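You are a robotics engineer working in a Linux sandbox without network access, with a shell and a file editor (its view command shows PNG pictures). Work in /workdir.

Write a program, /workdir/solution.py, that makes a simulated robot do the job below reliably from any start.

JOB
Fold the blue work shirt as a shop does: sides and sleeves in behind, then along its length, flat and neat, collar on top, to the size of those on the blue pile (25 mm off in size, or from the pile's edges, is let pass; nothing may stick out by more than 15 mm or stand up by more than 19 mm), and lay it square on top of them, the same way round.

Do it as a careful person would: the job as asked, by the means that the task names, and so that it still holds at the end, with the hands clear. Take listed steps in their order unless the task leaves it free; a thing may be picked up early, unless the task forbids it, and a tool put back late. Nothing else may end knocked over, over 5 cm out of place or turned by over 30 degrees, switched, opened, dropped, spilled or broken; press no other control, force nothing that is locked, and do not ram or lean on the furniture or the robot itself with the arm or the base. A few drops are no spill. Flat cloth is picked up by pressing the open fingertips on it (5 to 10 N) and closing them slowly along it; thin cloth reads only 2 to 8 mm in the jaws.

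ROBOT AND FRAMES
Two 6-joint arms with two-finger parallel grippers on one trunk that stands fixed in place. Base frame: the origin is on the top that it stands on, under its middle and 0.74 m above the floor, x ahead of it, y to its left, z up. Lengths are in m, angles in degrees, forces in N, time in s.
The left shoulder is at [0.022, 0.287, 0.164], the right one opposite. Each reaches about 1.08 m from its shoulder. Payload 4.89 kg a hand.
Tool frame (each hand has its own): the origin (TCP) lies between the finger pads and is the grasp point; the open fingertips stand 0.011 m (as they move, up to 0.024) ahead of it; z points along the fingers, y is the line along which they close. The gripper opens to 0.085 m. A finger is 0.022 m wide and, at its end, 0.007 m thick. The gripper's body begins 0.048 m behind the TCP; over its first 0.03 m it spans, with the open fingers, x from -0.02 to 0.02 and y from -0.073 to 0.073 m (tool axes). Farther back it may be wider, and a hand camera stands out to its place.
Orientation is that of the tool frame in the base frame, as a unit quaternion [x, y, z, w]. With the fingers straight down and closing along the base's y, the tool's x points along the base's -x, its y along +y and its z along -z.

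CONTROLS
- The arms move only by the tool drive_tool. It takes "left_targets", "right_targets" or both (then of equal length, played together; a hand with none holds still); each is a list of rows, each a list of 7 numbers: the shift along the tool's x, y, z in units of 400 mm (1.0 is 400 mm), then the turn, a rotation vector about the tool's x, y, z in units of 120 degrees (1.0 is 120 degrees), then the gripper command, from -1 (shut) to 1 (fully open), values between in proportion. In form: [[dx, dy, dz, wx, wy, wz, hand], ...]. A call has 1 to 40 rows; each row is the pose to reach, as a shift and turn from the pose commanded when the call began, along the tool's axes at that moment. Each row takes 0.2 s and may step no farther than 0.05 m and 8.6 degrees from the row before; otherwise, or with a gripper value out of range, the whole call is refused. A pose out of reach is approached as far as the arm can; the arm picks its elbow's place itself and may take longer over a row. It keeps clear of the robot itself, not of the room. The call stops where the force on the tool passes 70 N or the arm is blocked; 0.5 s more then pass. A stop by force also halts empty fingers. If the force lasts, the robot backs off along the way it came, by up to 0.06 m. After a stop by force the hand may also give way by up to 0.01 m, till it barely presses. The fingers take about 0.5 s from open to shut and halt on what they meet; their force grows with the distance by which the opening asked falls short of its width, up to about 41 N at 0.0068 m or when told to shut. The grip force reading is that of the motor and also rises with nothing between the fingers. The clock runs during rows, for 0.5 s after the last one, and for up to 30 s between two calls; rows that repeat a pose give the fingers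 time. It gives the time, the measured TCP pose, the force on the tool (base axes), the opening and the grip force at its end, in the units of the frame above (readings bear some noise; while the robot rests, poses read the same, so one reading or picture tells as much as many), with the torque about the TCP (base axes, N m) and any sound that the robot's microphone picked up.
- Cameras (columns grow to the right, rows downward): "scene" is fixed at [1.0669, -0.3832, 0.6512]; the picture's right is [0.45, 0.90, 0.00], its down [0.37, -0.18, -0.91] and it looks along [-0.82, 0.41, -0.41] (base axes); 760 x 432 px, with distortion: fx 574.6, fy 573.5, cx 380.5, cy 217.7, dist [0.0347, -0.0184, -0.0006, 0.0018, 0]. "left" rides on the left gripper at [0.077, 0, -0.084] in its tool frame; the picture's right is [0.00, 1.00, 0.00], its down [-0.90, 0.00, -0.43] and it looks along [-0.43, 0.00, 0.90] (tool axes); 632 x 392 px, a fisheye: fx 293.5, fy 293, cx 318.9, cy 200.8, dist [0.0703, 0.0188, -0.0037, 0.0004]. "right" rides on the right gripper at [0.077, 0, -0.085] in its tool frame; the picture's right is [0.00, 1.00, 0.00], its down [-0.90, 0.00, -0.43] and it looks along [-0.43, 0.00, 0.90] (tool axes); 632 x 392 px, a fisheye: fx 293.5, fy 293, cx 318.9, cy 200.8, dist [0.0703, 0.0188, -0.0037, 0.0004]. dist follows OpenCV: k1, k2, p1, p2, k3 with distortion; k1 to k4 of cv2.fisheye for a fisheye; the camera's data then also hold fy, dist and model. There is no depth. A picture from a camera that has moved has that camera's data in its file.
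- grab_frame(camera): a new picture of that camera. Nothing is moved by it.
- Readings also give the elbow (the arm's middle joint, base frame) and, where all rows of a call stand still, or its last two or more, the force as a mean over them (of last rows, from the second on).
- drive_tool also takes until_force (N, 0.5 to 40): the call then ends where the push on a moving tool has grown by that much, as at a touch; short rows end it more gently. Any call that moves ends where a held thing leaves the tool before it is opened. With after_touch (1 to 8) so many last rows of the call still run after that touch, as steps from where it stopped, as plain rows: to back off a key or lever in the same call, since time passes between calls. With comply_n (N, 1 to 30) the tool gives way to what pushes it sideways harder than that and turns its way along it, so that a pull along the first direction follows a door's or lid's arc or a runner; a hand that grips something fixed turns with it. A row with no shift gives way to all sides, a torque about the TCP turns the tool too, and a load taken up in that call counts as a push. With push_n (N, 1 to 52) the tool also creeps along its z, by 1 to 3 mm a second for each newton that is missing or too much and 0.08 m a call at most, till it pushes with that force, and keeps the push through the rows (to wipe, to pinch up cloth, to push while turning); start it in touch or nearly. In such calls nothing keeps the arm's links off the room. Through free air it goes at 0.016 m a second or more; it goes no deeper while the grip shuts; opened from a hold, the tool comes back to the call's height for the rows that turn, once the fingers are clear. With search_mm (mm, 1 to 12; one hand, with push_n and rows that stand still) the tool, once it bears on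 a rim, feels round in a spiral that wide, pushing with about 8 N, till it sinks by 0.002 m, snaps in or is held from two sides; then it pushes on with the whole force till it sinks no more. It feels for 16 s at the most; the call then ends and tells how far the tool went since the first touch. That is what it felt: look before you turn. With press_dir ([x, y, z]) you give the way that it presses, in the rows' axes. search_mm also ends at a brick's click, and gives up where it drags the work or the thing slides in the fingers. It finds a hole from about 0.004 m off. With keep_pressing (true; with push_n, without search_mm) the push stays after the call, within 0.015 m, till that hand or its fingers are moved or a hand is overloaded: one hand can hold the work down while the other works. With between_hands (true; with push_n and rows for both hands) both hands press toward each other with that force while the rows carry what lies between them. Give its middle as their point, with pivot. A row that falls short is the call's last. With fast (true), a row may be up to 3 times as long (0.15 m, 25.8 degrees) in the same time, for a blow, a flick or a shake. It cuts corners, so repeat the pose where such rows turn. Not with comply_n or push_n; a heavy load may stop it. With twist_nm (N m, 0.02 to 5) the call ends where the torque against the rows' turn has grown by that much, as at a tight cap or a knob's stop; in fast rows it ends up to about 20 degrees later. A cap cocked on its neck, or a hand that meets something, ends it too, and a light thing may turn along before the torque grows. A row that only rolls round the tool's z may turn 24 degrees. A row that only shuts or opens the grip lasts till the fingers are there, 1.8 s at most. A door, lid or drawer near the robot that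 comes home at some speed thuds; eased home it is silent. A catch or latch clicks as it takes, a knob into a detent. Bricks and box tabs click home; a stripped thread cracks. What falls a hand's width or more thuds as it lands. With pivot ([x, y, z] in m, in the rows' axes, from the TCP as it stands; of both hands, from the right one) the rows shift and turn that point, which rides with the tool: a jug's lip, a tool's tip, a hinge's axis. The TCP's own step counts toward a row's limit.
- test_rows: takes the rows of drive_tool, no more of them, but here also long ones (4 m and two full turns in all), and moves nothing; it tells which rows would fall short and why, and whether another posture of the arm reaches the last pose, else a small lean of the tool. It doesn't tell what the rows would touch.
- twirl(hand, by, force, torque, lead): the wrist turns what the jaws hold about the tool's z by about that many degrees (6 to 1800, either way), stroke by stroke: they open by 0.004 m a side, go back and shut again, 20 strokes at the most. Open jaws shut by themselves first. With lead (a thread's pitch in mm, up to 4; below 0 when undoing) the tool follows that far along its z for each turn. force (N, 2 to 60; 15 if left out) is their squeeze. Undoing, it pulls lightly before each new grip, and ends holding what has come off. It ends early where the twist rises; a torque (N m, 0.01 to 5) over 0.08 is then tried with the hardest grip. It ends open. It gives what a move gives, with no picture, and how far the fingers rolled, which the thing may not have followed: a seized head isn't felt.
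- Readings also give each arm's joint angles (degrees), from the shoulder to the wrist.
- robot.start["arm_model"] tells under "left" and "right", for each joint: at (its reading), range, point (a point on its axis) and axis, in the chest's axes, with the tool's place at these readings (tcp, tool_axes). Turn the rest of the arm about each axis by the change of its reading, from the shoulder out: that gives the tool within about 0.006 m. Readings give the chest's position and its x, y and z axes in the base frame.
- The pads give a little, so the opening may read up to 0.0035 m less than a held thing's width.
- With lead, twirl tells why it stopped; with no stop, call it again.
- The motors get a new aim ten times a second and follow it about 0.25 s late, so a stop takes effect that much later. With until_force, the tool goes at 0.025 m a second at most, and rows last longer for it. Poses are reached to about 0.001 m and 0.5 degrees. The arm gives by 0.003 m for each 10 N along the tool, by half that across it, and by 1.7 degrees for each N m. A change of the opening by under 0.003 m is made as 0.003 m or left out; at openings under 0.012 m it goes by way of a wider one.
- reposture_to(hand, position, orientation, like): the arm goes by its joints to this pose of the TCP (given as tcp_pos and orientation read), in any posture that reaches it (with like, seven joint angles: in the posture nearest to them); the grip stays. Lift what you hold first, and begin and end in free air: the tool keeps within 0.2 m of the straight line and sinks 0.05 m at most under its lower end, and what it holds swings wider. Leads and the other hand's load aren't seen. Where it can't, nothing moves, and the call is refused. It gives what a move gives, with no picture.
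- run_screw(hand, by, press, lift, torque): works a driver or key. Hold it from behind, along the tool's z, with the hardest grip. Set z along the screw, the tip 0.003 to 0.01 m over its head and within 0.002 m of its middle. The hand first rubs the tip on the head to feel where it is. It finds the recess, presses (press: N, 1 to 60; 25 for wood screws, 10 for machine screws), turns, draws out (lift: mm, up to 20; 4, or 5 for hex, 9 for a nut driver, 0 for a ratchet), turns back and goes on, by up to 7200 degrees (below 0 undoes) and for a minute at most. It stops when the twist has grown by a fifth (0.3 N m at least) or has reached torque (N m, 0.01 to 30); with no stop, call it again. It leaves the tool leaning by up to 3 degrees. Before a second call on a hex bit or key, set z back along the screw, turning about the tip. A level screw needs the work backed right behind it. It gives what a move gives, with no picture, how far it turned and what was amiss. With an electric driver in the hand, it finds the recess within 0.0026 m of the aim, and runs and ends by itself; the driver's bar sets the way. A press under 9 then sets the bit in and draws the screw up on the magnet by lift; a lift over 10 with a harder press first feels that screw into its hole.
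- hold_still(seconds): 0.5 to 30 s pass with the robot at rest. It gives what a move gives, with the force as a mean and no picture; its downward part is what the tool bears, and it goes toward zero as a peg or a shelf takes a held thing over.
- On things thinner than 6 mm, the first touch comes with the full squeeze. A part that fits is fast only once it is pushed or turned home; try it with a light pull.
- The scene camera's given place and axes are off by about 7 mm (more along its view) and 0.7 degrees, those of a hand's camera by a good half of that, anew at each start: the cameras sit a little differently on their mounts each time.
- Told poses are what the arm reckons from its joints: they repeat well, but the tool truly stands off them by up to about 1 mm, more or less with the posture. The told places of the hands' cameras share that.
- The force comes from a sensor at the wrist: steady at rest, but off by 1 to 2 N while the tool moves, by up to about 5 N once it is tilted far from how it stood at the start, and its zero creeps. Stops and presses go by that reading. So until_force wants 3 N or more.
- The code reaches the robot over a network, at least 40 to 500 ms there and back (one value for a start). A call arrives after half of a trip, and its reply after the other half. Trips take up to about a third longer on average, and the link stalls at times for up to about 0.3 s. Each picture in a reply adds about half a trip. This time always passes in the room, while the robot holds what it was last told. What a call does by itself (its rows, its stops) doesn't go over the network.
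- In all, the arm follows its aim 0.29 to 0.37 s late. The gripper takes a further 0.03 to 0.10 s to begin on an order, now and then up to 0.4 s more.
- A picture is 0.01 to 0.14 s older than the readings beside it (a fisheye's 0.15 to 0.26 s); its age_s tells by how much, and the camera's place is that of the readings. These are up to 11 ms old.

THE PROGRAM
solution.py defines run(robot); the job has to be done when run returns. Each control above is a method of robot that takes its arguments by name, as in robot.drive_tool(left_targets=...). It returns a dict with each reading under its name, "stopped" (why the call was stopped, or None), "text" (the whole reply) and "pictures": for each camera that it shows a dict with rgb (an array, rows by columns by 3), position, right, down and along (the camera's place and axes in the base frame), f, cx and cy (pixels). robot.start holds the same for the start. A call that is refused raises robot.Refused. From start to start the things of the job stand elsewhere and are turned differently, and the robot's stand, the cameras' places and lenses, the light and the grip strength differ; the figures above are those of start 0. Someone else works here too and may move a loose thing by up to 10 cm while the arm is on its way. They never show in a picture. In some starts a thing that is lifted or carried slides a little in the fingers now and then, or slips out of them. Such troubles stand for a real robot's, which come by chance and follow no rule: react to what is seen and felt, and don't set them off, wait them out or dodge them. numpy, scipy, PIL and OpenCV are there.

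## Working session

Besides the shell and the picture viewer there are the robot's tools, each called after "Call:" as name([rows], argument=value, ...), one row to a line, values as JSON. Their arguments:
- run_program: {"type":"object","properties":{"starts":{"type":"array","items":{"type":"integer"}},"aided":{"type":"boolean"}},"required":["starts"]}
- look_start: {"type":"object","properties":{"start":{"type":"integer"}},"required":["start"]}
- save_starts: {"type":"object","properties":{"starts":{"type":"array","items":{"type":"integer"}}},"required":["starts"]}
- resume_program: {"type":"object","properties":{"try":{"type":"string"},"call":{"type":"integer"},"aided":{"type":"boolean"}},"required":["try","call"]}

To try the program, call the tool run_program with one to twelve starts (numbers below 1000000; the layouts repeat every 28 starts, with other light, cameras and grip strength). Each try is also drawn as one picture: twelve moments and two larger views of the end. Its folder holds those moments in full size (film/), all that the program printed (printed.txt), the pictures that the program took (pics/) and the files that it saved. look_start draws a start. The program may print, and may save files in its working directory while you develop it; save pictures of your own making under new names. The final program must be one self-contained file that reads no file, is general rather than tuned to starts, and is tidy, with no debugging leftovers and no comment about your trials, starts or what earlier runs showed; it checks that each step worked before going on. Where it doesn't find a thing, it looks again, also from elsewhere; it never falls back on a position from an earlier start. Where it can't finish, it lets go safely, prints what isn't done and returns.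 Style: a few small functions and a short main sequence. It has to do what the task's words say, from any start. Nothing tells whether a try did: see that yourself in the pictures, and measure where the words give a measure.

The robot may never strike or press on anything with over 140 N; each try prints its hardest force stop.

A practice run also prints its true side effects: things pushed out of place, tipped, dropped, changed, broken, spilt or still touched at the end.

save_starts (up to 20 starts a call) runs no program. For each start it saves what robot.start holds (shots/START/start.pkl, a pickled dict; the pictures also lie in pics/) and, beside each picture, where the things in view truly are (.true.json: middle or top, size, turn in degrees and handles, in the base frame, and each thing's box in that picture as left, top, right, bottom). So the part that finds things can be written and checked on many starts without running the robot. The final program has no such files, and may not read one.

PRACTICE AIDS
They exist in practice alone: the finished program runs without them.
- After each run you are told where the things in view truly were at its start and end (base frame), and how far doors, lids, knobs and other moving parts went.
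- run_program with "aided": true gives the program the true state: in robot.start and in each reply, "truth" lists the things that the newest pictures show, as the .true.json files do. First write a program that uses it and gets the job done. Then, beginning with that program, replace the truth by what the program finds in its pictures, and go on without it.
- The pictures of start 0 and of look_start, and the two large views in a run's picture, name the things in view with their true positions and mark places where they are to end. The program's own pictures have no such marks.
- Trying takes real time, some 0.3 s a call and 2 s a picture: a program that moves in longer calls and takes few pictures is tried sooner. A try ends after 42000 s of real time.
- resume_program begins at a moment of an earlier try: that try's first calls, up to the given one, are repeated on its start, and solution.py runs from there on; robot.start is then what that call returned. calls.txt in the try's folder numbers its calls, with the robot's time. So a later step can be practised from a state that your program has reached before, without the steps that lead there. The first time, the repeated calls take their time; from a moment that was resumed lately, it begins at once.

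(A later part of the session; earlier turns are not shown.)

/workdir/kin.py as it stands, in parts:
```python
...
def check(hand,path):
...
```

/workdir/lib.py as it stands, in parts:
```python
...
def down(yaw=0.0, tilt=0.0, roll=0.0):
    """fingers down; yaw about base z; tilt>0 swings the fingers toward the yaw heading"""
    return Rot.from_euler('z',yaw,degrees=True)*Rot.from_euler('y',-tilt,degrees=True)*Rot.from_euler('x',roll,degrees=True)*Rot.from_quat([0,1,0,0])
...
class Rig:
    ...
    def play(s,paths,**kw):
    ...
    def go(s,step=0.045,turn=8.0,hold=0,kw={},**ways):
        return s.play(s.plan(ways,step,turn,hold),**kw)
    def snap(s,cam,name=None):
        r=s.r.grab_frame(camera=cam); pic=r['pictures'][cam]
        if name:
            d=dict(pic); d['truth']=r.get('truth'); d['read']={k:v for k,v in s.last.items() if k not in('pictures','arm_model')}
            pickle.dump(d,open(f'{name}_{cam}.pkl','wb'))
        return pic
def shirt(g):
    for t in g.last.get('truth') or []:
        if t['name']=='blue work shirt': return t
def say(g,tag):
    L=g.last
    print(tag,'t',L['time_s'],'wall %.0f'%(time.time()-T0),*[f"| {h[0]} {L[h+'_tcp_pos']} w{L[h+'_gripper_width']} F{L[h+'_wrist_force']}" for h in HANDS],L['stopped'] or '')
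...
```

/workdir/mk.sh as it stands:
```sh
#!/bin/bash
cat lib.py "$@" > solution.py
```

Call:
run_program(starts=[17], aided=true)

```text
start 17: the program ran to its end; ended at 66 s after 41 calls; force stops 0; side effects: none; picture: runs/007_start17/film.png
truly, at the start (base frame, m): blue work shirt middle [0.326, -0.051, 0.045], its own corners (two of the hem, then the upper outer ends) [[0.317, -0.059, 0.055], [0.396, -0.102, 0.002], [0.332, -0.077, 0.001], [0.412, 0.041, 0.001]], the middle of its top edge [0.356, -0.026, 0.004], 13% lying open; folded blue work shirt middle [0.697, 0.346, 0.029], turned 45.0 degrees; folded blue work shirt middle [0.698, 0.357, 0.009], turned 43.0 degrees
truly, at the end (base frame, m): blue work shirt middle [0.326, -0.051, 0.045], its own corners (two of the hem, then the upper outer ends) [[0.317, -0.059, 0.055], [0.396, -0.102, 0.002], [0.332, -0.077, 0.001], [0.412, 0.041, 0.001]], the middle of its top edge [0.356, -0.026, 0.004], 13% lying open; folded blue work shirt middle [0.733, 0.383, 0.029], turned 45.0 degrees; folded blue work shirt middle [0.73, 0.389, 0.009], turned 43.0 degrees
  resync left 0.011 stopped in row 15 (left hand): the force on the tool changed by as much as was asked; the commanded pose now lies on the row's line, as far along as the tool got
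1 0.085 0.011 1.0 8.7
  resync left 0.0166 stopped in row 12 (left hand): the force on the tool changed by as much as was asked; the commanded pose now lies on the row's line, as far along as the tool got
0.6 0.0683 0.0166 0.8 14.4
  resync left 0.0209 stopped in row 10 (left hand): the force on the tool changed by as much as was asked; the commanded pose now lies on the row's line, as far along as the tool got
0.2 0.0511 0.0209 -0.1 19.8
  resync left 0.0232 stopped in row 9 (left hand): the force on the tool changed by as much as was asked; the commanded pose now lies on the row's line, as far along as the tool got
-0.2 0.0339 0.0232 -0.1 24.9
  resync left 0.0242 stopped in row 8 (left hand): the force on the tool changed by as much as was asked; the commanded pose now lies on the row's line, as far along as the tool got
-0.6 0.0172 0.0242 0.0 29.9
  resync left 0.0239 stopped in row 8 (left hand): the force on the tool changed by as much as was asked; the commanded pose now lies on the row's line, as far along as the tool got
-1 0.0 0.0239 0.4 34.9
right 0 right hand would fall short: row 6, 7, 8, 9 (row 6: the arm would meet the robot's body; short by 0.008 m and 0.0 degrees; no clear posture reaches the last pose from here)
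right -30 every row is in reach
  resync left 0.0321 stopped in row 12 (left hand): the force on the tool changed by as much as was asked; the commanded pose now lies on the row's line, as far along as the tool got
pile 0.0623 0.8
pile 0.0612 2.6
pile 0.0603 5.1
push t 56.5 wall 61 | l [0.5705, 0.2182, 0.0306] w0.0 F[-0.2, -0.6, -0.1] | r [0.5, -0.3494, 0.3496] w0.085 F[0.1, 0.0, 0.2] 
push t 58.1 wall 63 | l [0.5844, 0.2326, 0.0302] w0.0 F[0.2, -0.8, -0.1] | r [0.5, -0.3494, 0.3496] w0.085 F[0.2, 0.0, 0.1] 
push t 59.7 wall 65 | l [0.5982, 0.2467, 0.0302] w0.0 F[-1.0, -1.3, -0.3] | r [0.5, -0.3494, 0.3496] w0.085 F[0.3, 0.1, 0.2] 
push t 61.3 wall 69 | l [0.6124, 0.2605, 0.0298] w0.0 F[-0.8, -1.7, -0.3] | r [0.5, -0.3494, 0.3496] w0.085 F[0.3, 0.1, 0.0] 
push t 62.9 wall 72 | l [0.6267, 0.2748, 0.0301] w0.0 F[-0.9, -1.5, -0.4] | r [0.5, -0.3494, 0.3496] w0.085 F[0.3, 0.1, 0.2]
```

```bash
cd /workdir; cat runs/007_start17/printed.txt | cut -c1-900
```

```text
  resync left 0.011 stopped in row 15 (left hand): the force on the tool changed by as much as was asked; the commanded pose now lies on the row's line, as far along as the tool got
1 0.085 0.011 1.0 8.7
  resync left 0.0166 stopped in row 12 (left hand): the force on the tool changed by as much as was asked; the commanded pose now lies on the row's line, as far along as the tool got
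0.6 0.0683 0.0166 0.8 14.4
  resync left 0.0209 stopped in row 10 (left hand): the force on the tool changed by as much as was asked; the commanded pose now lies on the row's line, as far along as the tool got
0.2 0.0511 0.0209 -0.1 19.8
  resync left 0.0232 stopped in row 9 (left hand): the force on the tool changed by as much as was asked; the commanded pose now lies on the row's line, as far along as the tool got
-0.2 0.0339 0.0232 -0.1 24.9
  resync left 0.0242 stopped in row 8 (left hand): the force on the tool changed by as much as was asked; the commanded pose now lies on the row's line, as far along as the tool got
-0.6 0.0172 0.0242 0.0 29.9
  resync left 0.0239 stopped in row 8 (left hand): the force on the tool changed by as much as was asked; the commanded pose now lies on the row's line, as far along as the tool got
-1 0.0 0.0239 0.4 34.9
right 0 right hand would fall short: row 6, 7, 8, 9 (row 6: the arm would meet the robot's body; short by 0.008 m and 0.0 degrees; no clear posture reaches the last pose from here)
right -30 every row is in reach
  resync left 0.0321 stopped in row 12 (left hand): the force on the tool changed by as much as was asked; the commanded pose now lies on the row's line, as far along as the tool got
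pile 0.0623 0.8
pile 0.0612 2.6
pile 0.0603 5.1
push t 56.5 wall 61 | l [0.5705, 0.2182, 0.0306] w0.0 F[-0.2, -0.6, -0.1] | r [0.5, -0.3494, 0.3496] w0.085 F[0.1, 0.0, 0.2] 
push t 58.1 wall 63 | l [0.5844, 0.2326, 0.0302] w0.0 F[0.2, -0.8, -0.1] | r [0.5, -0.3494, 0.3496] w0.085 F[0.2, 0.0, 0.1] 
push t 59.7 wall 65 | l [0.5982, 0.2467, 0.0302] w0.0 F[-1.0, -1.3, -0.3] | r [0.5, -0.3494, 0.3496] w0.085 F[0.3, 0.1, 0.2] 
push t 61.3 wall 69 | l [0.6124, 0.2605, 0.0298] w0.0 F[-0.8, -1.7, -0.3] | r [0.5, -0.3494, 0.3496] w0.085 F[0.3, 0.1, 0.0] 
push t 62.9 wall 72 | l [0.6267, 0.2748, 0.0301] w0.0 F[-0.9, -1.5, -0.4] | r [0.5, -0.3494, 0.3496] w0.085 F[0.3, 0.1, 0.2] 
```

```bash
cd /workdir; cat >> lib.py <<'E'
def tip(w): return float(np.interp(w,[0,0.017,0.034,0.051,0.068,0.085],[0.0239,0.0242,0.0232,0.0209,0.0166,0.011]))
def cmd(w): return w/0.085*2-1
SIDE={'left':1,'right':-1}
OTHER={'left':'right','right':'left'}
def heading(h,p): return float(np.degrees(np.arctan2(p[1]-0.42*SIDE[h],p[0]-0.06)))
def near_yaw(h,p,yaw,period=180):
    r=heading(h,p); return r+(yaw-r+period/2)%period-period/2
E
cat > e4.py <<'E'
def pinch(g,h,p,yaw,w,style,z0=0.0):
    R=down(near_yaw(h,p,yaw)); x,y=p[:2]
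    g.go(**{h:[((x,y,0.17),R,cmd(w)),((x,y,z0+tip(w)+0.02),),((x,y,z0+tip(w)+0.003),)]},step=[0.049,0.04,0.01])
    say(g,'at')
    if style==0:
        g.play({h:[(g.p[h],R,cmd(w))]*4+[(g.p[h],R,cmd(v)) for v in np.linspace(w,0,7)[1:]]},push_n=7)
    else:
        d={1:0.001,2:-0.001}[style]
        g.play({h:[(np.array([x,y,z0+tip(w)+d]),R,cmd(w))]*2+[(np.array([x,y,z0+tip(v)+d+0.0003*(i%2)]),R,cmd(v)) for i,v in enumerate(np.linspace(w,0,7)[1:])]})
    say(g,'pinched')
def truth(g,cam,name):
    r=g.r.grab_frame(camera=cam); t=[t for t in r['truth'] if t['name']=='blue work shirt']
    d=dict(r['pictures'][cam]); d['truth']=r['truth']; pickle.dump(d,open(f'{name}_{cam}.pkl','wb'))
    if t: print('   ',name,t[0]['own_corners'],t[0]['neck'],t[0]['lies_open']); return t[0]
def lift_and_lay(g,h,tag,keep=False):
    s=SIDE[h]; o=OTHER[h]
    top=(0.38,0.03*s,1.03); yaw=heading(h,top); p=g.p[h]
    g.go(**{h:[((p[0],p[1],0.2),),((top[0],top[1],0.55),down(yaw,30)),(top,down(yaw,90))],
            o:[((0.5,-0.35*s,0.4),),((0.55,-0.45*s,0.45),down(50*s,30)),((0.55,-0.45*s,0.45),down(105*s,65))]},step=0.049,hold=2)
    say(g,'up'); t=truth(g,o,tag+'up'); g.snap('scene',tag+'up')
    C=np.array(t['own_corners']); k=int(np.argmin(C[:,2]))
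    q=(0.36,0.27*s,0.70)
    g.go(**{h:[((0.38,0.03*s,0.93),),(q,down(heading(h,q)*0.6,75))],o:[((0.52,-0.35*s,0.4),down(70*s,30)),((0.42,-0.12*s,0.3),down(60*s,-10))]},step=0.04)
    say(g,'laid'); t=truth(g,o,tag+'laid'); g.snap('scene',tag+'laid')
    C=np.array(t['own_corners']); c=np.array(t['centre']); d=(c-C[k])[:2]; d/=np.linalg.norm(d)
    return C[k][:2],d
def run(robot):
    g=Rig(robot); t=shirt(g)
    lane={0.339:0,0.319:1,0.273:2,0.306:3,0.363:4,0.326:5}[t['centre'][0]]
    style,w,turn,inset=[(0,0.06,0,0.025),(1,0.05,0,0.02),(2,0.05,0,0.01),(0,0.06,90,0.025),(1,0.05,90,0.025),(2,0.07,90,0.03)][lane]
    print(lane,style,w,turn,inset)
    c=np.array(t['centre'])[:2]; S=np.array(t['own_corners'][3])[:2]; d=(c-S)/np.linalg.norm(c-S)
    ang=lambda d:np.degrees(np.arctan2(d[1],d[0]))+turn
    g.go(left=[((S[0]+0.02,S[1],0.22),down(0,0))]); truth(g,'left','heap')
    pinch(g,'left',S+d*inset,ang(d),w,style)
    p,d=lift_and_lay(g,'left','a')
    pinch(g,'right',p+d*inset,ang(d),w,style)
    g.go(left=[((0.42,0.2,0.5),down(-30,40)),(None,None,1),((0.45,0.35,0.55),down(-30,10))],right=[(g.p['right']+[0,0,0.1],),(None,),(None,)])
    p,d=lift_and_lay(g,'right','b')
    pinch(g,'left',p+d*inset,ang(d),w,style)
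    g.go(left=[(g.p['left']+[0,0,0.2],),((0.6,0.35,0.55),down(-20,40))],right=[(None,),((0.5,-0.45,0.55),down(20,40))],hold=2)
    say(g,'both'); truth(g,'scene','both');truth(g,'left','both');truth(g,'right','both')
E
cat > mock.py <<'E'
# kinematic dry run: checks rows and reach, no cloth
import numpy as np,pickle,copy,kin,json
from scipy.spatial.transform import Rotation as Rot
class Mock:
    class Refused(Exception): pass
    def __init__(s,i):
        s.start=pickle.load(open(f'/workdir/shots/{i}/start.pkl','rb'))
        s.start['truth']=json.load(open(f'/workdir/shots/{i}/pics/000_scene.true.json'))['things']
        s.st={k:v for k,v in s.start.items()}; s.n=0
    def drive_tool(s,**kw):
        s.n+=1
        for h in('left','right'):
            rows=kw.get(h+'_targets')
            if not rows: continue
            assert len(rows)<=40
            p=np.array(s.st[h+'_tcp_pos']);R=Rot.from_quat(s.st[h+'_orientation'])
            path=[(p,R)]+[(p+R.apply(np.array(r[:3])*.4),R*Rot.from_rotvec(np.array(r[3:6])*120,degrees=True)) for r in rows]
            m=3 if kw.get('fast') else 1
            for a,b in zip(path,path[1:]):
                assert np.linalg.norm(a[0]-b[0])<=0.05*m and np.degrees((a[1].inv()*b[1]).magnitude())<=8.6*m
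            bad=kin.check(h,path)
            if bad: print('BAD call',s.n,h,bad[:3],len(bad))
            s.st[h+'_tcp_pos']=list(np.round(path[-1][0],4));s.st[h+'_orientation']=list(path[-1][1].as_quat()); n=len(rows)
        s.st['time_s']+=0.2*n+0.7
        return dict(s.st)
    def grab_frame(s,camera): s.st['time_s']+=0.2; return dict(s.st)
    def hold_still(s,seconds): return dict(s.st)
if __name__=='__main__':
    import sys,os,solution
    os.makedirs('/tmp/mock',exist_ok=True); os.chdir('/tmp/mock')
    solution.say=lambda g,t:print(t,round(g.last['time_s'],1),end='; ')
    for i in sys.argv[1:]: solution.run(Mock(int(i)))
E
./mk.sh e4.py; python3 mock.py 2 4 7 8 13 17 | grep -o -E "BAD.*|both [0-9.]+"
```

```text
BAD call 5 left [(15, 'reach'), (16, 'reach')] 2
BAD call 8 left [(0, 'reach')] 1
BAD call 10 right [(15, 'reach'), (16, 'reach')] 2
BAD call 13 right [(0, 'reach'), (1, 'reach'), (2, 'reach')] 9
both 49.7
BAD call 5 left [(15, 'reach'), (16, 'reach')] 2
BAD call 8 left [(0, 'reach')] 1
BAD call 10 right [(15, 'reach'), (16, 'reach')] 2
BAD call 13 right [(0, 'reach'), (1, 'reach'), (2, 'reach')] 9
both 47.9
BAD call 5 left [(15, 'reach'), (16, 'reach')] 2
BAD call 8 left [(0, 'reach')] 1
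BAD call 10 right [(15, 'reach'), (16, 'reach')] 2
BAD call 13 right [(0, 'reach'), (1, 'reach'), (2, 'reach')] 9
both 48.9
BAD call 5 left [(15, 'reach'), (16, 'reach')] 2
BAD call 8 left [(0, 'reach')] 1
BAD call 10 right [(15, 'reach'), (16, 'reach')] 2
BAD call 13 right [(0, 'reach'), (1, 'reach'), (2, 'reach')] 10
both 48.5
BAD call 5 left [(15, 'reach'), (16, 'reach')] 2
BAD call 8 left [(0, 'reach')] 1
BAD call 10 right [(15, 'reach'), (16, 'reach')] 2
BAD call 13 right [(0, 'reach'), (1, 'reach'), (2, 'reach')] 9
both 45.7
BAD call 5 left [(15, 'reach'), (16, 'reach')] 2
BAD call 8 left [(0, 'reach')] 1
BAD call 10 right [(15, 'reach'), (16, 'reach')] 2
BAD call 13 right [(0, 'reach'), (1, 'reach'), (2, 'reach')] 9
both 46.7
```

```bash
cd /workdir; sed -i 's/top=(0.38,0.03\*s,1.03)/top=(0.38,0.03*s,1.02)/; s/((top\[0\],top\[1\],0.55),down(yaw,30)),(top,down(yaw,90))\]/((top[0],top[1],0.65),down(yaw,55)),(top,down(yaw,100))]/' e4.py; ./mk.sh e4.py; python3 mock.py 2 4 7 8 13 17 | grep -o -E "BAD.*|both [0-9.]+"
```

```text
BAD call 5 left [(15, 'reach'), (16, 'reach')] 2
BAD call 8 left [(0, 'reach')] 1
BAD call 10 right [(15, 'reach'), (16, 'reach')] 2
BAD call 13 right [(0, 'reach'), (1, 'reach'), (2, 'reach')] 9
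both 50.1
BAD call 5 left [(15, 'reach'), (16, 'reach')] 2
BAD call 8 left [(0, 'reach')] 1
BAD call 10 right [(15, 'reach'), (16, 'reach')] 2
BAD call 13 right [(0, 'reach'), (1, 'reach'), (2, 'reach')] 9
both 48.3
BAD call 5 left [(15, 'reach'), (16, 'reach')] 2
BAD call 8 left [(0, 'reach')] 1
BAD call 10 right [(15, 'reach'), (16, 'reach')] 2
BAD call 13 right [(0, 'reach'), (1, 'reach'), (2, 'reach')] 9
both 49.1
BAD call 5 left [(15, 'reach'), (16, 'reach')] 2
BAD call 8 left [(0, 'reach')] 1
BAD call 10 right [(15, 'reach'), (16, 'reach')] 2
BAD call 13 right [(0, 'reach'), (1, 'reach'), (2, 'reach')] 10
both 48.9
BAD call 5 left [(15, 'reach'), (16, 'reach')] 2
BAD call 8 left [(0, 'reach')] 1
BAD call 10 right [(15, 'reach'), (16, 'reach')] 2
BAD call 13 right [(0, 'reach'), (1, 'reach'), (2, 'reach')] 9
both 46.1
BAD call 5 left [(15, 'reach'), (16, 'reach')] 2
BAD call 8 left [(0, 'reach')] 1
BAD call 10 right [(15, 'reach'), (16, 'reach')] 2
BAD call 13 right [(0, 'reach'), (1, 'reach'), (2, 'reach')] 9
both 47.1
```

```bash
cd /workdir; grep -n "top=" e4.py; grep -n "top\[0\]" e4.py; python3 -c "
from lib import *;import kin
top=(0.38,0.03,1.02);print(kin.ik('left',top,down(heading('left',top),100)))
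print(kin.ik('right',(0.55,-0.45,0.45),down(105,65)))
"; python3 mock.py 2
```

```text
17:    top=(0.38,0.03*s,1.02); yaw=heading(h,top); p=g.p[h]
18:    g.go(**{h:[((p[0],p[1],0.2),),((top[0],top[1],0.65),down(yaw,55)),(top,down(yaw,100))],
(array([ 20.40128859,  -1.68367681,  43.71263714, 143.56339362,
        60.27652385,   5.77780572]), array([[1.18941485e-02, 2.90656167e-01, 1.64000000e-01],
       [1.90287313e-04, 2.95009094e-01, 5.88816515e-01],
       [4.58559869e-02, 4.17792008e-01, 5.88816515e-01],
       [2.91840222e-01, 3.26304993e-01, 8.79996670e-01],
       [2.47568895e-01, 2.07271176e-01, 8.79996670e-01],
       [2.28827460e-01, 2.14241533e-01, 9.77977141e-01],
       [2.91295452e-01, 1.38108668e-01, 9.95341959e-01],
       [3.53763443e-01, 6.19758033e-02, 1.01270678e+00],
       [3.80000000e-01, 3.00000000e-02, 1.02000000e+00],
       [3.36008277e-01, 8.36149123e-02, 9.29583356e-01]]))
(array([ -36.81314876,   20.23188985,   58.66350836,   19.57468344,
         55.9231151 , -161.61263784]), array([[ 0.14269061, -0.30951804,  0.164     ],
       [ 0.26035687, -0.39758577,  0.56277779],
       [ 0.1818607 , -0.50246357,  0.56277779],
       [ 0.48981768, -0.73295506,  0.6382773 ],
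       [ 0.56591701, -0.63127964,  0.6382773 ],
       [ 0.60676587, -0.66185312,  0.55227362],
       [ 0.5833089 , -0.57431051,  0.51001179],
       [ 0.55985193, -0.4867679 ,  0.46774997],
       [ 0.55      , -0.45      ,  0.45      ],
       [ 0.57812624, -0.55496857,  0.41571423]]))
0 0 0.06 0 0.025
    heap [[0.329, -0.034, 0.055], [0.408, -0.079, 0.002], [0.345, -0.053, 0.001], [0.427, 0.063, 0.001]] [0.369, -0.003, 0.004] 0.13
at 7.2; pinched 9.9; up 16.2;     aup [[0.329, -0.034, 0.055], [0.408, -0.079, 0.002], [0.345, -0.053, 0.001], [0.427, 0.063, 0.001]] [0.369, -0.003, 0.004] 0.13
BAD call 5 left [(15, 'reach'), (16, 'reach')] 2
laid 20.5;     alaid [[0.329, -0.034, 0.055], [0.408, -0.079, 0.002], [0.345, -0.053, 0.001], [0.427, 0.063, 0.001]] [0.369, -0.003, 0.004] 0.13
at 24.0; pinched 26.7; BAD call 8 left [(0, 'reach')] 1
up 35.1;     bup [[0.329, -0.034, 0.055], [0.408, -0.079, 0.002], [0.345, -0.053, 0.001], [0.427, 0.063, 0.001]] [0.369, -0.003, 0.004] 0.13
BAD call 10 right [(15, 'reach'), (16, 'reach')] 2
laid 39.4;     blaid [[0.329, -0.034, 0.055], [0.408, -0.079, 0.002], [0.345, -0.053, 0.001], [0.427, 0.063, 0.001]] [0.369, -0.003, 0.004] 0.13
at 42.7; pinched 45.4; BAD call 13 right [(0, 'reach'), (1, 'reach'), (2, 'reach')] 9
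both 50.1;     both [[0.329, -0.034, 0.055], [0.408, -0.079, 0.002], [0.345, -0.053, 0.001], [0.427, 0.063, 0.001]] [0.369, -0.003, 0.004] 0.13
    both [[0.329, -0.034, 0.055], [0.408, -0.079, 0.002], [0.345, -0.053, 0.001], [0.427, 0.063, 0.001]] [0.369, -0.003, 0.004] 0.13
    both [[0.329, -0.034, 0.055], [0.408, -0.079, 0.002], [0.345, -0.053, 0.001], [0.427, 0.063, 0.001]] [0.369, -0.003, 0.004] 0.13
```

```bash
cd /workdir; sed -i 's/q=(0.36,0.27\*s,0.70)/q=(0.42,0.27*s,0.70)/; s/(q,down(heading(h,q)\*0.6,75))/(q,down(-55*s,55))/' e4.py; ./mk.sh e4.py; python3 mock.py 2 4 7 8 13 17 | grep -o -E "BAD.*|both [0-9.]+"
```

```text
both 50.1
both 48.3
both 49.1
both 48.9
both 46.1
both 47.1
```

Call:
run_program(starts=[2,4,7,8,13,17], aided=true)

```text
start 2: the program crashed; ended at 41 s after 21 calls; force stops 0; side effects: none; picture: runs/008_start2/film.png
truly, at the start (base frame, m): blue work shirt middle [0.339, -0.027, 0.045], its own corners (two of the hem, then the upper outer ends) [[0.329, -0.034, 0.055], [0.408, -0.079, 0.002], [0.345, -0.053, 0.001], [0.427, 0.063, 0.001]], the middle of its top edge [0.369, -0.003, 0.004], 13% lying open; folded blue work shirt middle [0.718, 0.412, 0.029], turned 41.0 degrees; folded blue work shirt middle [0.724, 0.425, 0.009], turned 39.0 degrees
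truly, at the end (base frame, m): blue work shirt middle [0.318, 0.236, 0.028], its own corners (two of the hem, then the upper outer ends) [[0.356, 0.272, 0.054], [0.383, 0.338, 0.002], [0.383, 0.317, 0.001], [0.16, 0.32, 0.012]], the middle of its top edge [0.33, 0.295, 0.002], 18% lying open; folded blue work shirt middle [0.718, 0.412, 0.029], turned 41.0 degrees; folded blue work shirt middle [0.724, 0.425, 0.009], turned 39.0 degrees
812] 0.08
laid t 23.4 wall 436 | l [0.4189, 0.268, 0.6985] w0.0061 F[-0.6, -0.4, -0.7] | r [0.4196, -0.1197, 0.2999] w0.0853 F[0.2, 0.2, -0.1] 
    alaid [[0.459, 0.231, 0.574], [0.417, 0.313, 0.422], [0.494, 0.292, 0.123], [0.43, 0.272, 0.664]] [0.398, 0.275, 0.462] 0.08
at t 28.0 wall 539 | l [0.419, 0.2678, 0.6984] w0.0061 F[-0.6, -0.3, -0.8] | r [0.4743, 0.2762, 0.0216] w0.0597 F[0.8, -0.2, 0.2] 
pinched t 32.1 wall 609 | l [0.419, 0.2678, 0.6985] w0.0061 F[-1.2, -0.5, -0.9] | r [0.4746, 0.2765, 0.0239] w0.0104 F[0.0, 0.0, 1.0] stopped in row 9 (right hand): the held thing left the tool; the commanded pose is now the measured one
  resync right 0.9159 None
  resync left 0.129 None
up t 36.8 wall 673 | l [0.4741, 0.3484, 0.4734] w0.0853 F[-1.0, 0.1, 0.1] | r [0.4745, 0.2762, 0.162] w0.0 F[-0.3, 0.0, -1.2] 
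    bup [[0.356, 0.272, 0.054], [0.383, 0.338, 0.002], [0.383, 0.317, 0.001], [0.16, 0.32, 0.012]] [0.33, 0.295, 0.002] 0.18
  resync right 0.7686 None
  resync left 0.2907 None
laid t 38.5 wall 677 | l [0.4744, 0.3477, 0.4724] w0.0853 F[-0.7, 0.2, 0.4] | r [0.4746, 0.2762, 0.162] w0.0 F[0.0, 0.0, -1.0] 
    blaid [[0.356, 0.272, 0.054], [0.383, 0.338, 0.002], [0.383, 0.317, 0.001], [0.16, 0.32, 0.012]] [0.33, 0.295, 0.002] 0.18
  resync left 0.4661 None
at t 40.2 wall 680 | l [0.4744, 0.3478, 0.4725] w0.0853 F[-0.8, 0.4, 0.2] | r [0.4746, 0.2762, 0.162] w0.0 F[0.0, -0.1, -1.1] 
Traceback (most recent call last):
  File "solution.py", line 142, in run
    pinch(g,'left',p+d*inset,ang(d),w,style)
    ~~~~~^^^^^^^^^^^^^^^^^^^^^^^^^^^^^^^^^^^
  File "solution.py", line 108, in pinch
    g.play({h:[(g.p[h],R,cmd(w))]*4+[(g.p[h],R,cmd(v)) for v in np.linspace(w,0,7)[1:]]},push_n=7)
    ~~~~~~^^^^^^^^^^^^^^^^^^^^^^^^^^^^^^^^^^^^^^^^^^^^^^^^^^^^^^^^^^^^^^^^^^^^^^^^^^^^^^^^^^^^^^^^
  File "solution.py", line 54, in play
    s.last=s.r.drive_tool(**{h+'_targets':s.rows(h,P[i:j]) for h,P in paths.items()},**kw)
           ~~~~~~~~~~~~~~^^^^^^^^^^^^^^^^^^^^^^^^^^^^^^^^^^^^^^^^^^^^^^^^^^^^^^^^^^^^^^^^^
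Refused: row 1 steps farther than a row can; nothing moved

start 4: the program crashed; ended at 41 s after 21 calls; force stops 0; side effects: work shirt is still touched; picture: runs/008_start4/film.png
truly, at the start (base frame, m): blue work shirt middle [0.319, 0.046, 0.045], its own corners (two of the hem, then the upper outer ends) [[0.311, 0.037, 0.055], [0.395, 0.005, 0.002], [0.329, 0.021, 0.001], [0.391, 0.149, 0.001]], the middle of its top edge [0.345, 0.075, 0.004], 13% lying open; folded blue work shirt middle [0.625, 0.355, 0.029], turned 44.0 degrees; folded blue work shirt middle [0.628, 0.366, 0.009], turned 42.0 degrees
truly, at the end (base frame, m): blue work shirt middle [0.416, 0.267, 0.352], its own corners (two of the hem, then the upper outer ends) [[0.407, 0.203, 0.464], [0.33, 0.262, 0.29], [0.436, 0.307, 0.031], [0.437, 0.19, 0.507]], the middle of its top edge [0.38, 0.229, 0.246], 12% lying open; folded blue work shirt middle [0.625, 0.355, 0.029], turned 44.0 degrees; folded blue work shirt middle [0.628, 0.366, 0.009], turned 42.0 degrees
07
laid t 24.9 wall 470 | l [0.4196, 0.2695, 0.7002] w0.0045 F[1.0, -0.3, 2.4] | r [0.4198, -0.1203, 0.3] w0.0852 F[0.1, -0.1, -0.1] 
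    alaid [[0.442, 0.258, 0.553], [0.387, 0.285, 0.397], [0.455, 0.291, 0.036], [0.425, 0.275, 0.671]] [0.387, 0.28, 0.321] 0.08
at t 29.0 wall 555 | l [0.4198, 0.27, 0.7003] w0.0045 F[1.0, -0.5, 2.7] | r [0.4469, 0.2721, 0.0234] w0.0501 F[-0.1, 0.2, 0.0] 
pinched t 32.2 wall 600 | l [0.4201, 0.2702, 0.6998] w0.0045 F[1.0, -0.3, 2.6] | r [0.4469, 0.2729, 0.0251] w0.0 F[0.1, 0.2, -0.5] 
  resync right 0.9116 None
  resync left 0.1249 None
up t 37.2 wall 684 | l [0.4776, 0.3502, 0.4702] w0.0855 F[0.0, 1.3, 4.1] | r [0.4467, 0.2727, 0.1627] w0.0 F[0.1, -0.2, -0.3] 
    bup [[0.407, 0.204, 0.461], [0.331, 0.264, 0.288], [0.439, 0.302, 0.029], [0.437, 0.191, 0.504]] [0.38, 0.232, 0.243] 0.12
  resync right 0.7613 None
  resync left 0.2919 None
laid t 38.5 wall 707 | l [0.4778, 0.3502, 0.47] w0.0861 F[0.5, 0.7, 3.7] | r [0.4465, 0.2715, 0.1656] w0.0 F[-0.3, 0.1, -0.2] 
    blaid [[0.407, 0.203, 0.464], [0.33, 0.263, 0.29], [0.437, 0.307, 0.031], [0.436, 0.19, 0.507]] [0.38, 0.229, 0.246] 0.12
  resync left 0.4526 None
at t 40.6 wall 738 | l [0.4778, 0.3504, 0.4697] w0.0828 F[0.3, 0.8, 3.6] | r [0.4466, 0.2715, 0.1655] w0.0 F[-0.1, 0.3, -0.6] 
Traceback (most recent call last):
  File "solution.py", line 142, in run
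    pinch(g,'left',p+d*inset,ang(d),w,style)
    ~~~~~^^^^^^^^^^^^^^^^^^^^^^^^^^^^^^^^^^^
  File "solution.py", line 111, in pinch
    g.play({h:[(np.array([x,y,z0+tip(w)+d]),R,cmd(w))]*2+[(np.array([x,y,z0+tip(v)+d+0.0003*(i%2)]),R,cmd(v)) for i,v in enumerate(np.linspace(w,0,7)[1:])]})
    ~~~~~~^^^^^^^^^^^^^^^^^^^^^^^^^^^^^^^^^^^^^^^^^^^^^^^^^^^^^^^^^^^^^^^^^^^^^^^^^^^^^^^^^^^^^^^^^^^^^^^^^^^^^^^^^^^^^^^^^^^^^^^^^^^^^^^^^^^^^^^^^^^^^^^^^^^
  File "solution.py", line 54, in play
    s.last=s.r.drive_tool(**{h+'_targets':s.rows(h,P[i:j]) for h,P in paths.items()},**kw)
           ~~~~~~~~~~~~~~^^^^^^^^^^^^^^^^^^^^^^^^^^^^^^^^^^^^^^^^^^^^^^^^^^^^^^^^^^^^^^^^^
Refused: row 1 steps farther than a row can; nothing moved

start 7: the program crashed; ended at 41 s after 21 calls; force stops 0; side effects: none; picture: runs/008_start7/film.png
truly, at the start (base frame, m): blue work shirt middle [0.273, 0.007, 0.045], its own corners (two of the hem, then the upper outer ends) [[0.265, -0.002, 0.055], [0.351, -0.029, 0.002], [0.284, -0.017, 0.001], [0.34, 0.114, 0.001]], the middle of its top edge [0.297, 0.038, 0.004], 13% lying open; folded blue work shirt middle [0.631, 0.393, 0.029], turned 50.0 degrees; folded blue work shirt middle [0.63, 0.399, 0.009], turned 47.0 degrees
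truly, at the end (base frame, m): blue work shirt middle [0.321, 0.304, 0.031], its own corners (two of the hem, then the upper outer ends) [[0.301, 0.338, 0.032], [0.279, 0.261, 0.003], [0.432, 0.327, 0.001], [0.192, 0.341, 0.001]], the middle of its top edge [0.321, 0.307, 0.016], 16% lying open; folded blue work shirt middle [0.631, 0.393, 0.029], turned 50.0 degrees; folded blue work shirt middle [0.63, 0.399, 0.009], turned 47.0 degrees
] 0.08
laid t 20.9 wall 351 | l [0.419, 0.2701, 0.7004] w0.0048 F[1.9, 1.5, 2.1] | r [0.4197, -0.12, 0.3002] w0.0853 F[1.1, -0.6, -0.4] 
    alaid [[0.446, 0.284, 0.568], [0.386, 0.282, 0.406], [0.454, 0.292, 0.05], [0.431, 0.266, 0.671]] [0.424, 0.312, 0.343] 0.08
at t 25.0 wall 441 | l [0.4193, 0.2702, 0.6999] w0.0048 F[2.4, 1.6, 1.6] | r [0.4491, 0.2823, 0.0236] w0.0504 F[-0.1, 1.0, -0.8] 
pinched t 32.8 wall 589 | l [0.4192, 0.2702, 0.7] w0.0048 F[2.3, 1.7, 1.7] | r [0.4496, 0.2825, 0.0245] w0.0 F[0.7, 0.1, 3.1] 
  resync right 0.9156 None
  resync left 0.1269 None
up t 37.5 wall 656 | l [0.4753, 0.3503, 0.4742] w0.0848 F[0.0, 0.4, 1.0] | r [0.4492, 0.2827, 0.1622] w0.0 F[0.5, 0.2, -1.4] 
    bup [[0.301, 0.338, 0.032], [0.279, 0.261, 0.003], [0.432, 0.327, 0.001], [0.192, 0.341, 0.001]] [0.321, 0.307, 0.016] 0.16
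  resync right 0.7719 None
  resync left 0.2935 None
laid t 38.8 wall 659 | l [0.4751, 0.3502, 0.4735] w0.0848 F[0.0, 0.4, 1.0] | r [0.4491, 0.2827, 0.162] w0.0 F[0.1, 0.3, -1.7] 
    blaid [[0.301, 0.338, 0.032], [0.279, 0.261, 0.003], [0.432, 0.327, 0.001], [0.192, 0.341, 0.001]] [0.321, 0.307, 0.016] 0.16
  resync left 0.4533 None
at t 40.7 wall 663 | l [0.4751, 0.3502, 0.4735] w0.08 F[0.0, 0.1, 0.9] | r [0.4491, 0.2827, 0.162] w0.0 F[0.3, 0.3, -1.5] 
Traceback (most recent call last):
  File "solution.py", line 142, in run
    pinch(g,'left',p+d*inset,ang(d),w,style)
    ~~~~~^^^^^^^^^^^^^^^^^^^^^^^^^^^^^^^^^^^
  File "solution.py", line 111, in pinch
    g.play({h:[(np.array([x,y,z0+tip(w)+d]),R,cmd(w))]*2+[(np.array([x,y,z0+tip(v)+d+0.0003*(i%2)]),R,cmd(v)) for i,v in enumerate(np.linspace(w,0,7)[1:])]})
    ~~~~~~^^^^^^^^^^^^^^^^^^^^^^^^^^^^^^^^^^^^^^^^^^^^^^^^^^^^^^^^^^^^^^^^^^^^^^^^^^^^^^^^^^^^^^^^^^^^^^^^^^^^^^^^^^^^^^^^^^^^^^^^^^^^^^^^^^^^^^^^^^^^^^^^^^^
  File "solution.py", line 54, in play
    s.last=s.r.drive_tool(**{h+'_targets':s.rows(h,P[i:j]) for h,P in paths.items()},**kw)
           ~~~~~~~~~~~~~~^^^^^^^^^^^^^^^^^^^^^^^^^^^^^^^^^^^^^^^^^^^^^^^^^^^^^^^^^^^^^^^^^
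Refused: row 1 steps farther than a row can; nothing moved

start 8: the program crashed; ended at 45 s after 21 calls; force stops 0; side effects: work shirt is still touched; picture: runs/008_start8/film.png
truly, at the start (base frame, m): blue work shirt middle [0.306, -0.031, 0.045], its own corners (two of the hem, then the upper outer ends) [[0.299, -0.041, 0.055], [0.389, -0.057, 0.002], [0.32, -0.054, 0.001], [0.359, 0.083, 0.001]], the middle of its top edge [0.327, 0.002, 0.004], 13% lying open; folded blue work shirt middle [0.674, 0.339, 0.029], turned 44.0 degrees; folded blue work shirt middle [0.677, 0.35, 0.009], turned 41.0 degrees
truly, at the end (base frame, m): blue work shirt middle [0.433, 0.247, 0.406], its own corners (two of the hem, then the upper outer ends) [[0.471, 0.193, 0.463], [0.513, 0.198, 0.334], [0.426, 0.306, 0.124], [0.442, 0.196, 0.516]], the middle of its top edge [0.51, 0.225, 0.328], 14% lying open; folded blue work shirt middle [0.674, 0.339, 0.029], turned 44.0 degrees; folded blue work shirt middle [0.677, 0.35, 0.009], turned 41.0 degrees
912], [0.483, -0.02, 0.765], [0.466, -0.013, 0.461], [0.404, 0.004, 1.015]] [0.478, -0.042, 0.811] 0.07
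laid t 23.3 wall 543 | l [0.423, 0.2672, 0.6987] w0.0048 F[0.8, -0.6, -1.1] | r [0.4196, -0.1194, 0.2997] w0.0852 F[0.1, -0.2, -0.4] 
    alaid [[0.464, 0.225, 0.559], [0.514, 0.243, 0.411], [0.473, 0.299, 0.112], [0.435, 0.251, 0.676]] [0.504, 0.215, 0.457] 0.07
at t 27.9 wall 622 | l [0.4234, 0.2666, 0.6981] w0.0048 F[1.4, -1.1, -1.9] | r [0.455, 0.2808, 0.0209] w0.0601 F[0.1, 0.9, -0.3] 
pinched t 36.6 wall 750 | l [0.4233, 0.2666, 0.6982] w0.0048 F[1.0, -0.9, -1.9] | r [0.4552, 0.2803, 0.0246] w0.0 F[-1.1, -1.2, 6.5] 
  resync right 0.9184 None
  resync left 0.1267 None
up t 41.4 wall 820 | l [0.4784, 0.3479, 0.4726] w0.0852 F[-0.6, -0.6, 0.4] | r [0.4552, 0.2809, 0.1591] w0.0 F[0.6, 0.0, -0.4] 
    bup [[0.471, 0.193, 0.463], [0.513, 0.198, 0.333], [0.427, 0.308, 0.123], [0.441, 0.195, 0.515]] [0.508, 0.225, 0.329] 0.14
  resync right 0.7724 None
  resync left 0.2918 None
laid t 43.0 wall 842 | l [0.4784, 0.3479, 0.4727] w0.0852 F[-0.5, -0.6, 1.1] | r [0.4552, 0.2811, 0.1599] w0.0 F[0.1, 0.6, -1.0] 
    blaid [[0.471, 0.193, 0.463], [0.513, 0.198, 0.334], [0.426, 0.308, 0.124], [0.441, 0.195, 0.516]] [0.508, 0.225, 0.329] 0.14
  resync left 0.4586 None
at t 44.6 wall 864 | l [0.4784, 0.348, 0.4729] w0.0816 F[-0.2, -0.6, 0.8] | r [0.4552, 0.2811, 0.1599] w0.0 F[0.4, 0.4, -0.8] 
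Traceback (most recent call last):
  File "solution.py", line 142, in run
    pinch(g,'left',p+d*inset,ang(d),w,style)
    ~~~~~^^^^^^^^^^^^^^^^^^^^^^^^^^^^^^^^^^^
  File "solution.py", line 108, in pinch
    g.play({h:[(g.p[h],R,cmd(w))]*4+[(g.p[h],R,cmd(v)) for v in np.linspace(w,0,7)[1:]]},push_n=7)
    ~~~~~~^^^^^^^^^^^^^^^^^^^^^^^^^^^^^^^^^^^^^^^^^^^^^^^^^^^^^^^^^^^^^^^^^^^^^^^^^^^^^^^^^^^^^^^^
  File "solution.py", line 54, in play
    s.last=s.r.drive_tool(**{h+'_targets':s.rows(h,P[i:j]) for h,P in paths.items()},**kw)
           ~~~~~~~~~~~~~~^^^^^^^^^^^^^^^^^^^^^^^^^^^^^^^^^^^^^^^^^^^^^^^^^^^^^^^^^^^^^^^^^
Refused: row 1 steps farther than a row can; nothing moved

start 13: the program ran to its end; ended at 66 s after 25 calls; force stops 0; side effects: work shirt is still touched; picture: runs/008_start13/film.png
truly, at the start (base frame, m): blue work shirt middle [0.363, 0.023, 0.045], its own corners (two of the hem, then the upper outer ends) [[0.357, 0.013, 0.055], [0.445, -0.006, 0.001], [0.377, 0.0, 0.001], [0.419, 0.135, 0.001]], the middle of its top edge [0.385, 0.055, 0.004], 13% lying open; folded blue work shirt middle [0.657, 0.382, 0.029], turned 52.0 degrees; folded blue work shirt middle [0.654, 0.386, 0.009], turned 49.0 degrees
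truly, at the end (base frame, m): blue work shirt middle [0.622, 0.347, 0.37], its own corners (two of the hem, then the upper outer ends) [[0.683, 0.299, 0.194], [0.675, 0.416, 0.046], [0.538, 0.394, 0.289], [0.626, 0.338, 0.497]], the middle of its top edge [0.603, 0.256, 0.4], 9% lying open
4 1 0.05 90 0.025
    heap [[0.357, 0.013, 0.055], [0.445, -0.006, 0.001], [0.377, 0.0, 0.001], [0.419, 0.135, 0.001]] [0.385, 0.055, 0.004] 0.13
at t 5.6 wall 36 | l [0.4077, 0.1124, 0.0269] w0.0504 F[-0.5, 1.4, 8.0] | r [0.5429, -0.1419, 0.3591] w0.0853 F[0.1, 0.4, -0.1] 
pinched t 13.6 wall 293 | l [0.4083, 0.112, 0.0297] w0.0071 F[-0.1, -0.9, 10.6] | r [0.5428, -0.1418, 0.3591] w0.0853 F[0.1, 0.1, -0.1] 
up t 19.8 wall 430 | l [0.3802, 0.0299, 1.0202] w0.0043 F[-1.4, -0.9, -3.5] | r [0.5499, -0.4498, 0.4494] w0.0853 F[-3.3, 4.1, 3.6] 
    aup [[0.35, -0.028, 0.492], [0.407, -0.037, 0.301], [0.374, -0.053, 0.443], [0.401, 0.005, 1.025]] [0.315, 0.031, 0.79] 0.09
laid t 24.9 wall 524 | l [0.4192, 0.27, 0.7004] w0.0043 F[0.4, -0.1, -2.0] | r [0.4204, -0.1195, 0.2999] w0.0853 F[-0.4, -1.1, -0.9] 
    alaid [[0.387, 0.222, 0.161], [0.426, 0.198, 0.002], [0.421, 0.206, 0.098], [0.436, 0.248, 0.682]] [0.343, 0.253, 0.448] 0.08
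at t 29.6 wall 592 | l [0.4201, 0.2701, 0.7002] w0.0043 F[-0.2, -0.6, -2.7] | r [0.4259, 0.2236, 0.0246] w0.0504 F[-0.1, -0.3, 0.6] 
pinched t 37.4 wall 692 | l [0.4201, 0.2701, 0.7002] w0.0043 F[0.3, -0.4, -2.5] | r [0.426, 0.2237, 0.0266] w0.0 F[-0.2, 0.9, 2.5] 
up t 47.0 wall 803 | l [0.5496, 0.4502, 0.45] w0.0848 F[0.5, -0.5, -0.7] | r [0.3796, -0.0298, 1.0196] w0.0 F[-0.8, 4.6, 6.4] 
    bup [[0.316, 0.135, 0.002], [0.494, 0.002, 0.002], [0.311, 0.13, 0.069], [0.218, -0.005, 0.001]] [0.093, 0.038, 0.002] 0.2
laid t 52.2 wall 810 | l [0.4194, 0.1196, 0.2997] w0.0848 F[-0.4, 0.3, -1.2] | r [0.4196, -0.2692, 0.6997] w0.0 F[0.4, 4.6, 4.5] 
    blaid [[0.316, 0.135, 0.002], [0.494, 0.002, 0.002], [0.311, 0.13, 0.069], [0.218, -0.005, 0.001]] [0.093, 0.038, 0.002] 0.2
at t 56.5 wall 830 | l [0.2359, 0.0112, 0.0291] w0.0512 F[-1.0, 0.7, 14.0] | r [0.42, -0.2702, 0.6998] w0.0 F[0.0, 5.1, 5.0] 
pinched t 59.2 wall 893 | l [0.2371, 0.0104, 0.0324] w0.0084 F[-0.6, 0.8, 19.7] | r [0.42, -0.2702, 0.6998] w0.0 F[0.1, 4.7, 4.9] 
both t 64.4 wall 987 | l [0.5999, 0.35, 0.5504] w0.0071 F[-1.0, -0.4, -3.0] | r [0.4998, -0.4498, 0.55] w0.0 F[2.0, 2.9, 2.9] 
    both [[0.676, 0.285, 0.195], [0.664, 0.409, 0.045], [0.537, 0.393, 0.289], [0.626, 0.337, 0.497]] [0.6, 0.254, 0.4] 0.09
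    both [[0.685, 0.305, 0.194], [0.679, 0.418, 0.047], [0.536, 0.392, 0.29], [0.626, 0.338, 0.497]] [0.604, 0.256, 0.4] 0.09
    both [[0.68, 0.297, 0.194], [0.675, 0.417, 0.046], [0.539, 0.396, 0.289], [0.626, 0.338, 0.497]] [0.602, 0.256, 0.4] 0.09

start 17: the program crashed; ended at 44 s after 21 calls; force stops 0; side effects: work shirt is still touched; picture: runs/008_start17/film.png
truly, at the start (base frame, m): blue work shirt middle [0.326, -0.051, 0.045], its own corners (two of the hem, then the upper outer ends) [[0.317, -0.059, 0.055], [0.396, -0.102, 0.002], [0.332, -0.077, 0.001], [0.412, 0.041, 0.001]], the middle of its top edge [0.356, -0.026, 0.004], 13% lying open; folded blue work shirt middle [0.697, 0.346, 0.029], turned 45.0 degrees; folded blue work shirt middle [0.698, 0.357, 0.009], turned 43.0 degrees
truly, at the end (base frame, m): 
.948], [0.499, -0.047, 0.824], [0.438, -0.044, 0.497], [0.4, 0.01, 1.02]] [0.427, 0.074, 0.841] 0.08
laid t 18.6 wall 413 | l [0.4196, 0.2702, 0.7003] w0.0066 F[-0.5, -1.8, -2.7] | r [0.4204, -0.12, 0.3] w0.085 F[1.2, -0.3, 1.2] 
    alaid [[0.439, 0.216, 0.592], [0.513, 0.187, 0.457], [0.443, 0.224, 0.14], [0.433, 0.254, 0.681]] [0.479, 0.319, 0.491] 0.08
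at t 22.6 wall 508 | l [0.4199, 0.2702, 0.7] w0.0066 F[-0.6, -1.9, -2.8] | r [0.4198, 0.2432, 0.019] w0.0694 F[0.1, -0.2, 0.9] 
pinched t 26.5 wall 588 | l [0.4199, 0.2702, 0.7] w0.0066 F[-0.6, -1.8, -2.7] | r [0.4199, 0.2434, 0.0238] w0.0 F[-0.5, 0.0, 2.8] 
up t 35.6 wall 747 | l [0.5502, 0.45, 0.4497] w0.085 F[0.1, -0.4, -2.2] | r [0.3808, -0.0302, 1.0193] w0.0 F[-6.1, 0.0, -5.4] 
    bup [[0.268, -0.296, 0.941], [0.352, -0.215, 0.804], [0.321, -0.076, 1.047], [0.107, -0.32, 0.93]] [0.329, -0.251, 0.968] 0.18
laid t 40.0 wall 821 | l [0.4197, 0.1199, 0.2998] w0.085 F[0.9, 0.6, 0.1] | r [0.4199, -0.2697, 0.7002] w0.0 F[-4.0, 0.5, -4.3] 
    blaid [[0.16, -0.437, 0.896], [0.21, -0.541, 0.743], [0.382, -0.29, 0.79], [0.098, -0.301, 0.82]] [0.223, -0.465, 0.839] 0.19
  resync left 0.1844 None
at t 43.8 wall 878 | l [0.2309, -0.4356, 0.1854] w0.0718 F[-0.2, -0.3, 0.0] | r [0.4199, -0.2699, 0.7] w0.0 F[-4.4, 0.7, -3.8] 
Traceback (most recent call last):
  File "solution.py", line 142, in run
    pinch(g,'left',p+d*inset,ang(d),w,style)
    ~~~~~^^^^^^^^^^^^^^^^^^^^^^^^^^^^^^^^^^^
  File "solution.py", line 111, in pinch
    g.play({h:[(np.array([x,y,z0+tip(w)+d]),R,cmd(w))]*2+[(np.array([x,y,z0+tip(v)+d+0.0003*(i%2)]),R,cmd(v)) for i,v in enumerate(np.linspace(w,0,7)[1:])]})
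    ~~~~~~^^^^^^^^^^^^^^^^^^^^^^^^^^^^^^^^^^^^^^^^^^^^^^^^^^^^^^^^^^^^^^^^^^^^^^^^^^^^^^^^^^^^^^^^^^^^^^^^^^^^^^^^^^^^^^^^^^^^^^^^^^^^^^^^^^^^^^^^^^^^^^^^^^^
  File "solution.py", line 54, in play
    s.last=s.r.drive_tool(**{h+'_targets':s.rows(h,P[i:j]) for h,P in paths.items()},**kw)
           ~~~~~~~~~~~~~~^^^^^^^^^^^^^^^^^^^^^^^^^^^^^^^^^^^^^^^^^^^^^^^^^^^^^^^^^^^^^^^^^
Refused: row 1 steps farther than a row can; nothing moved
```

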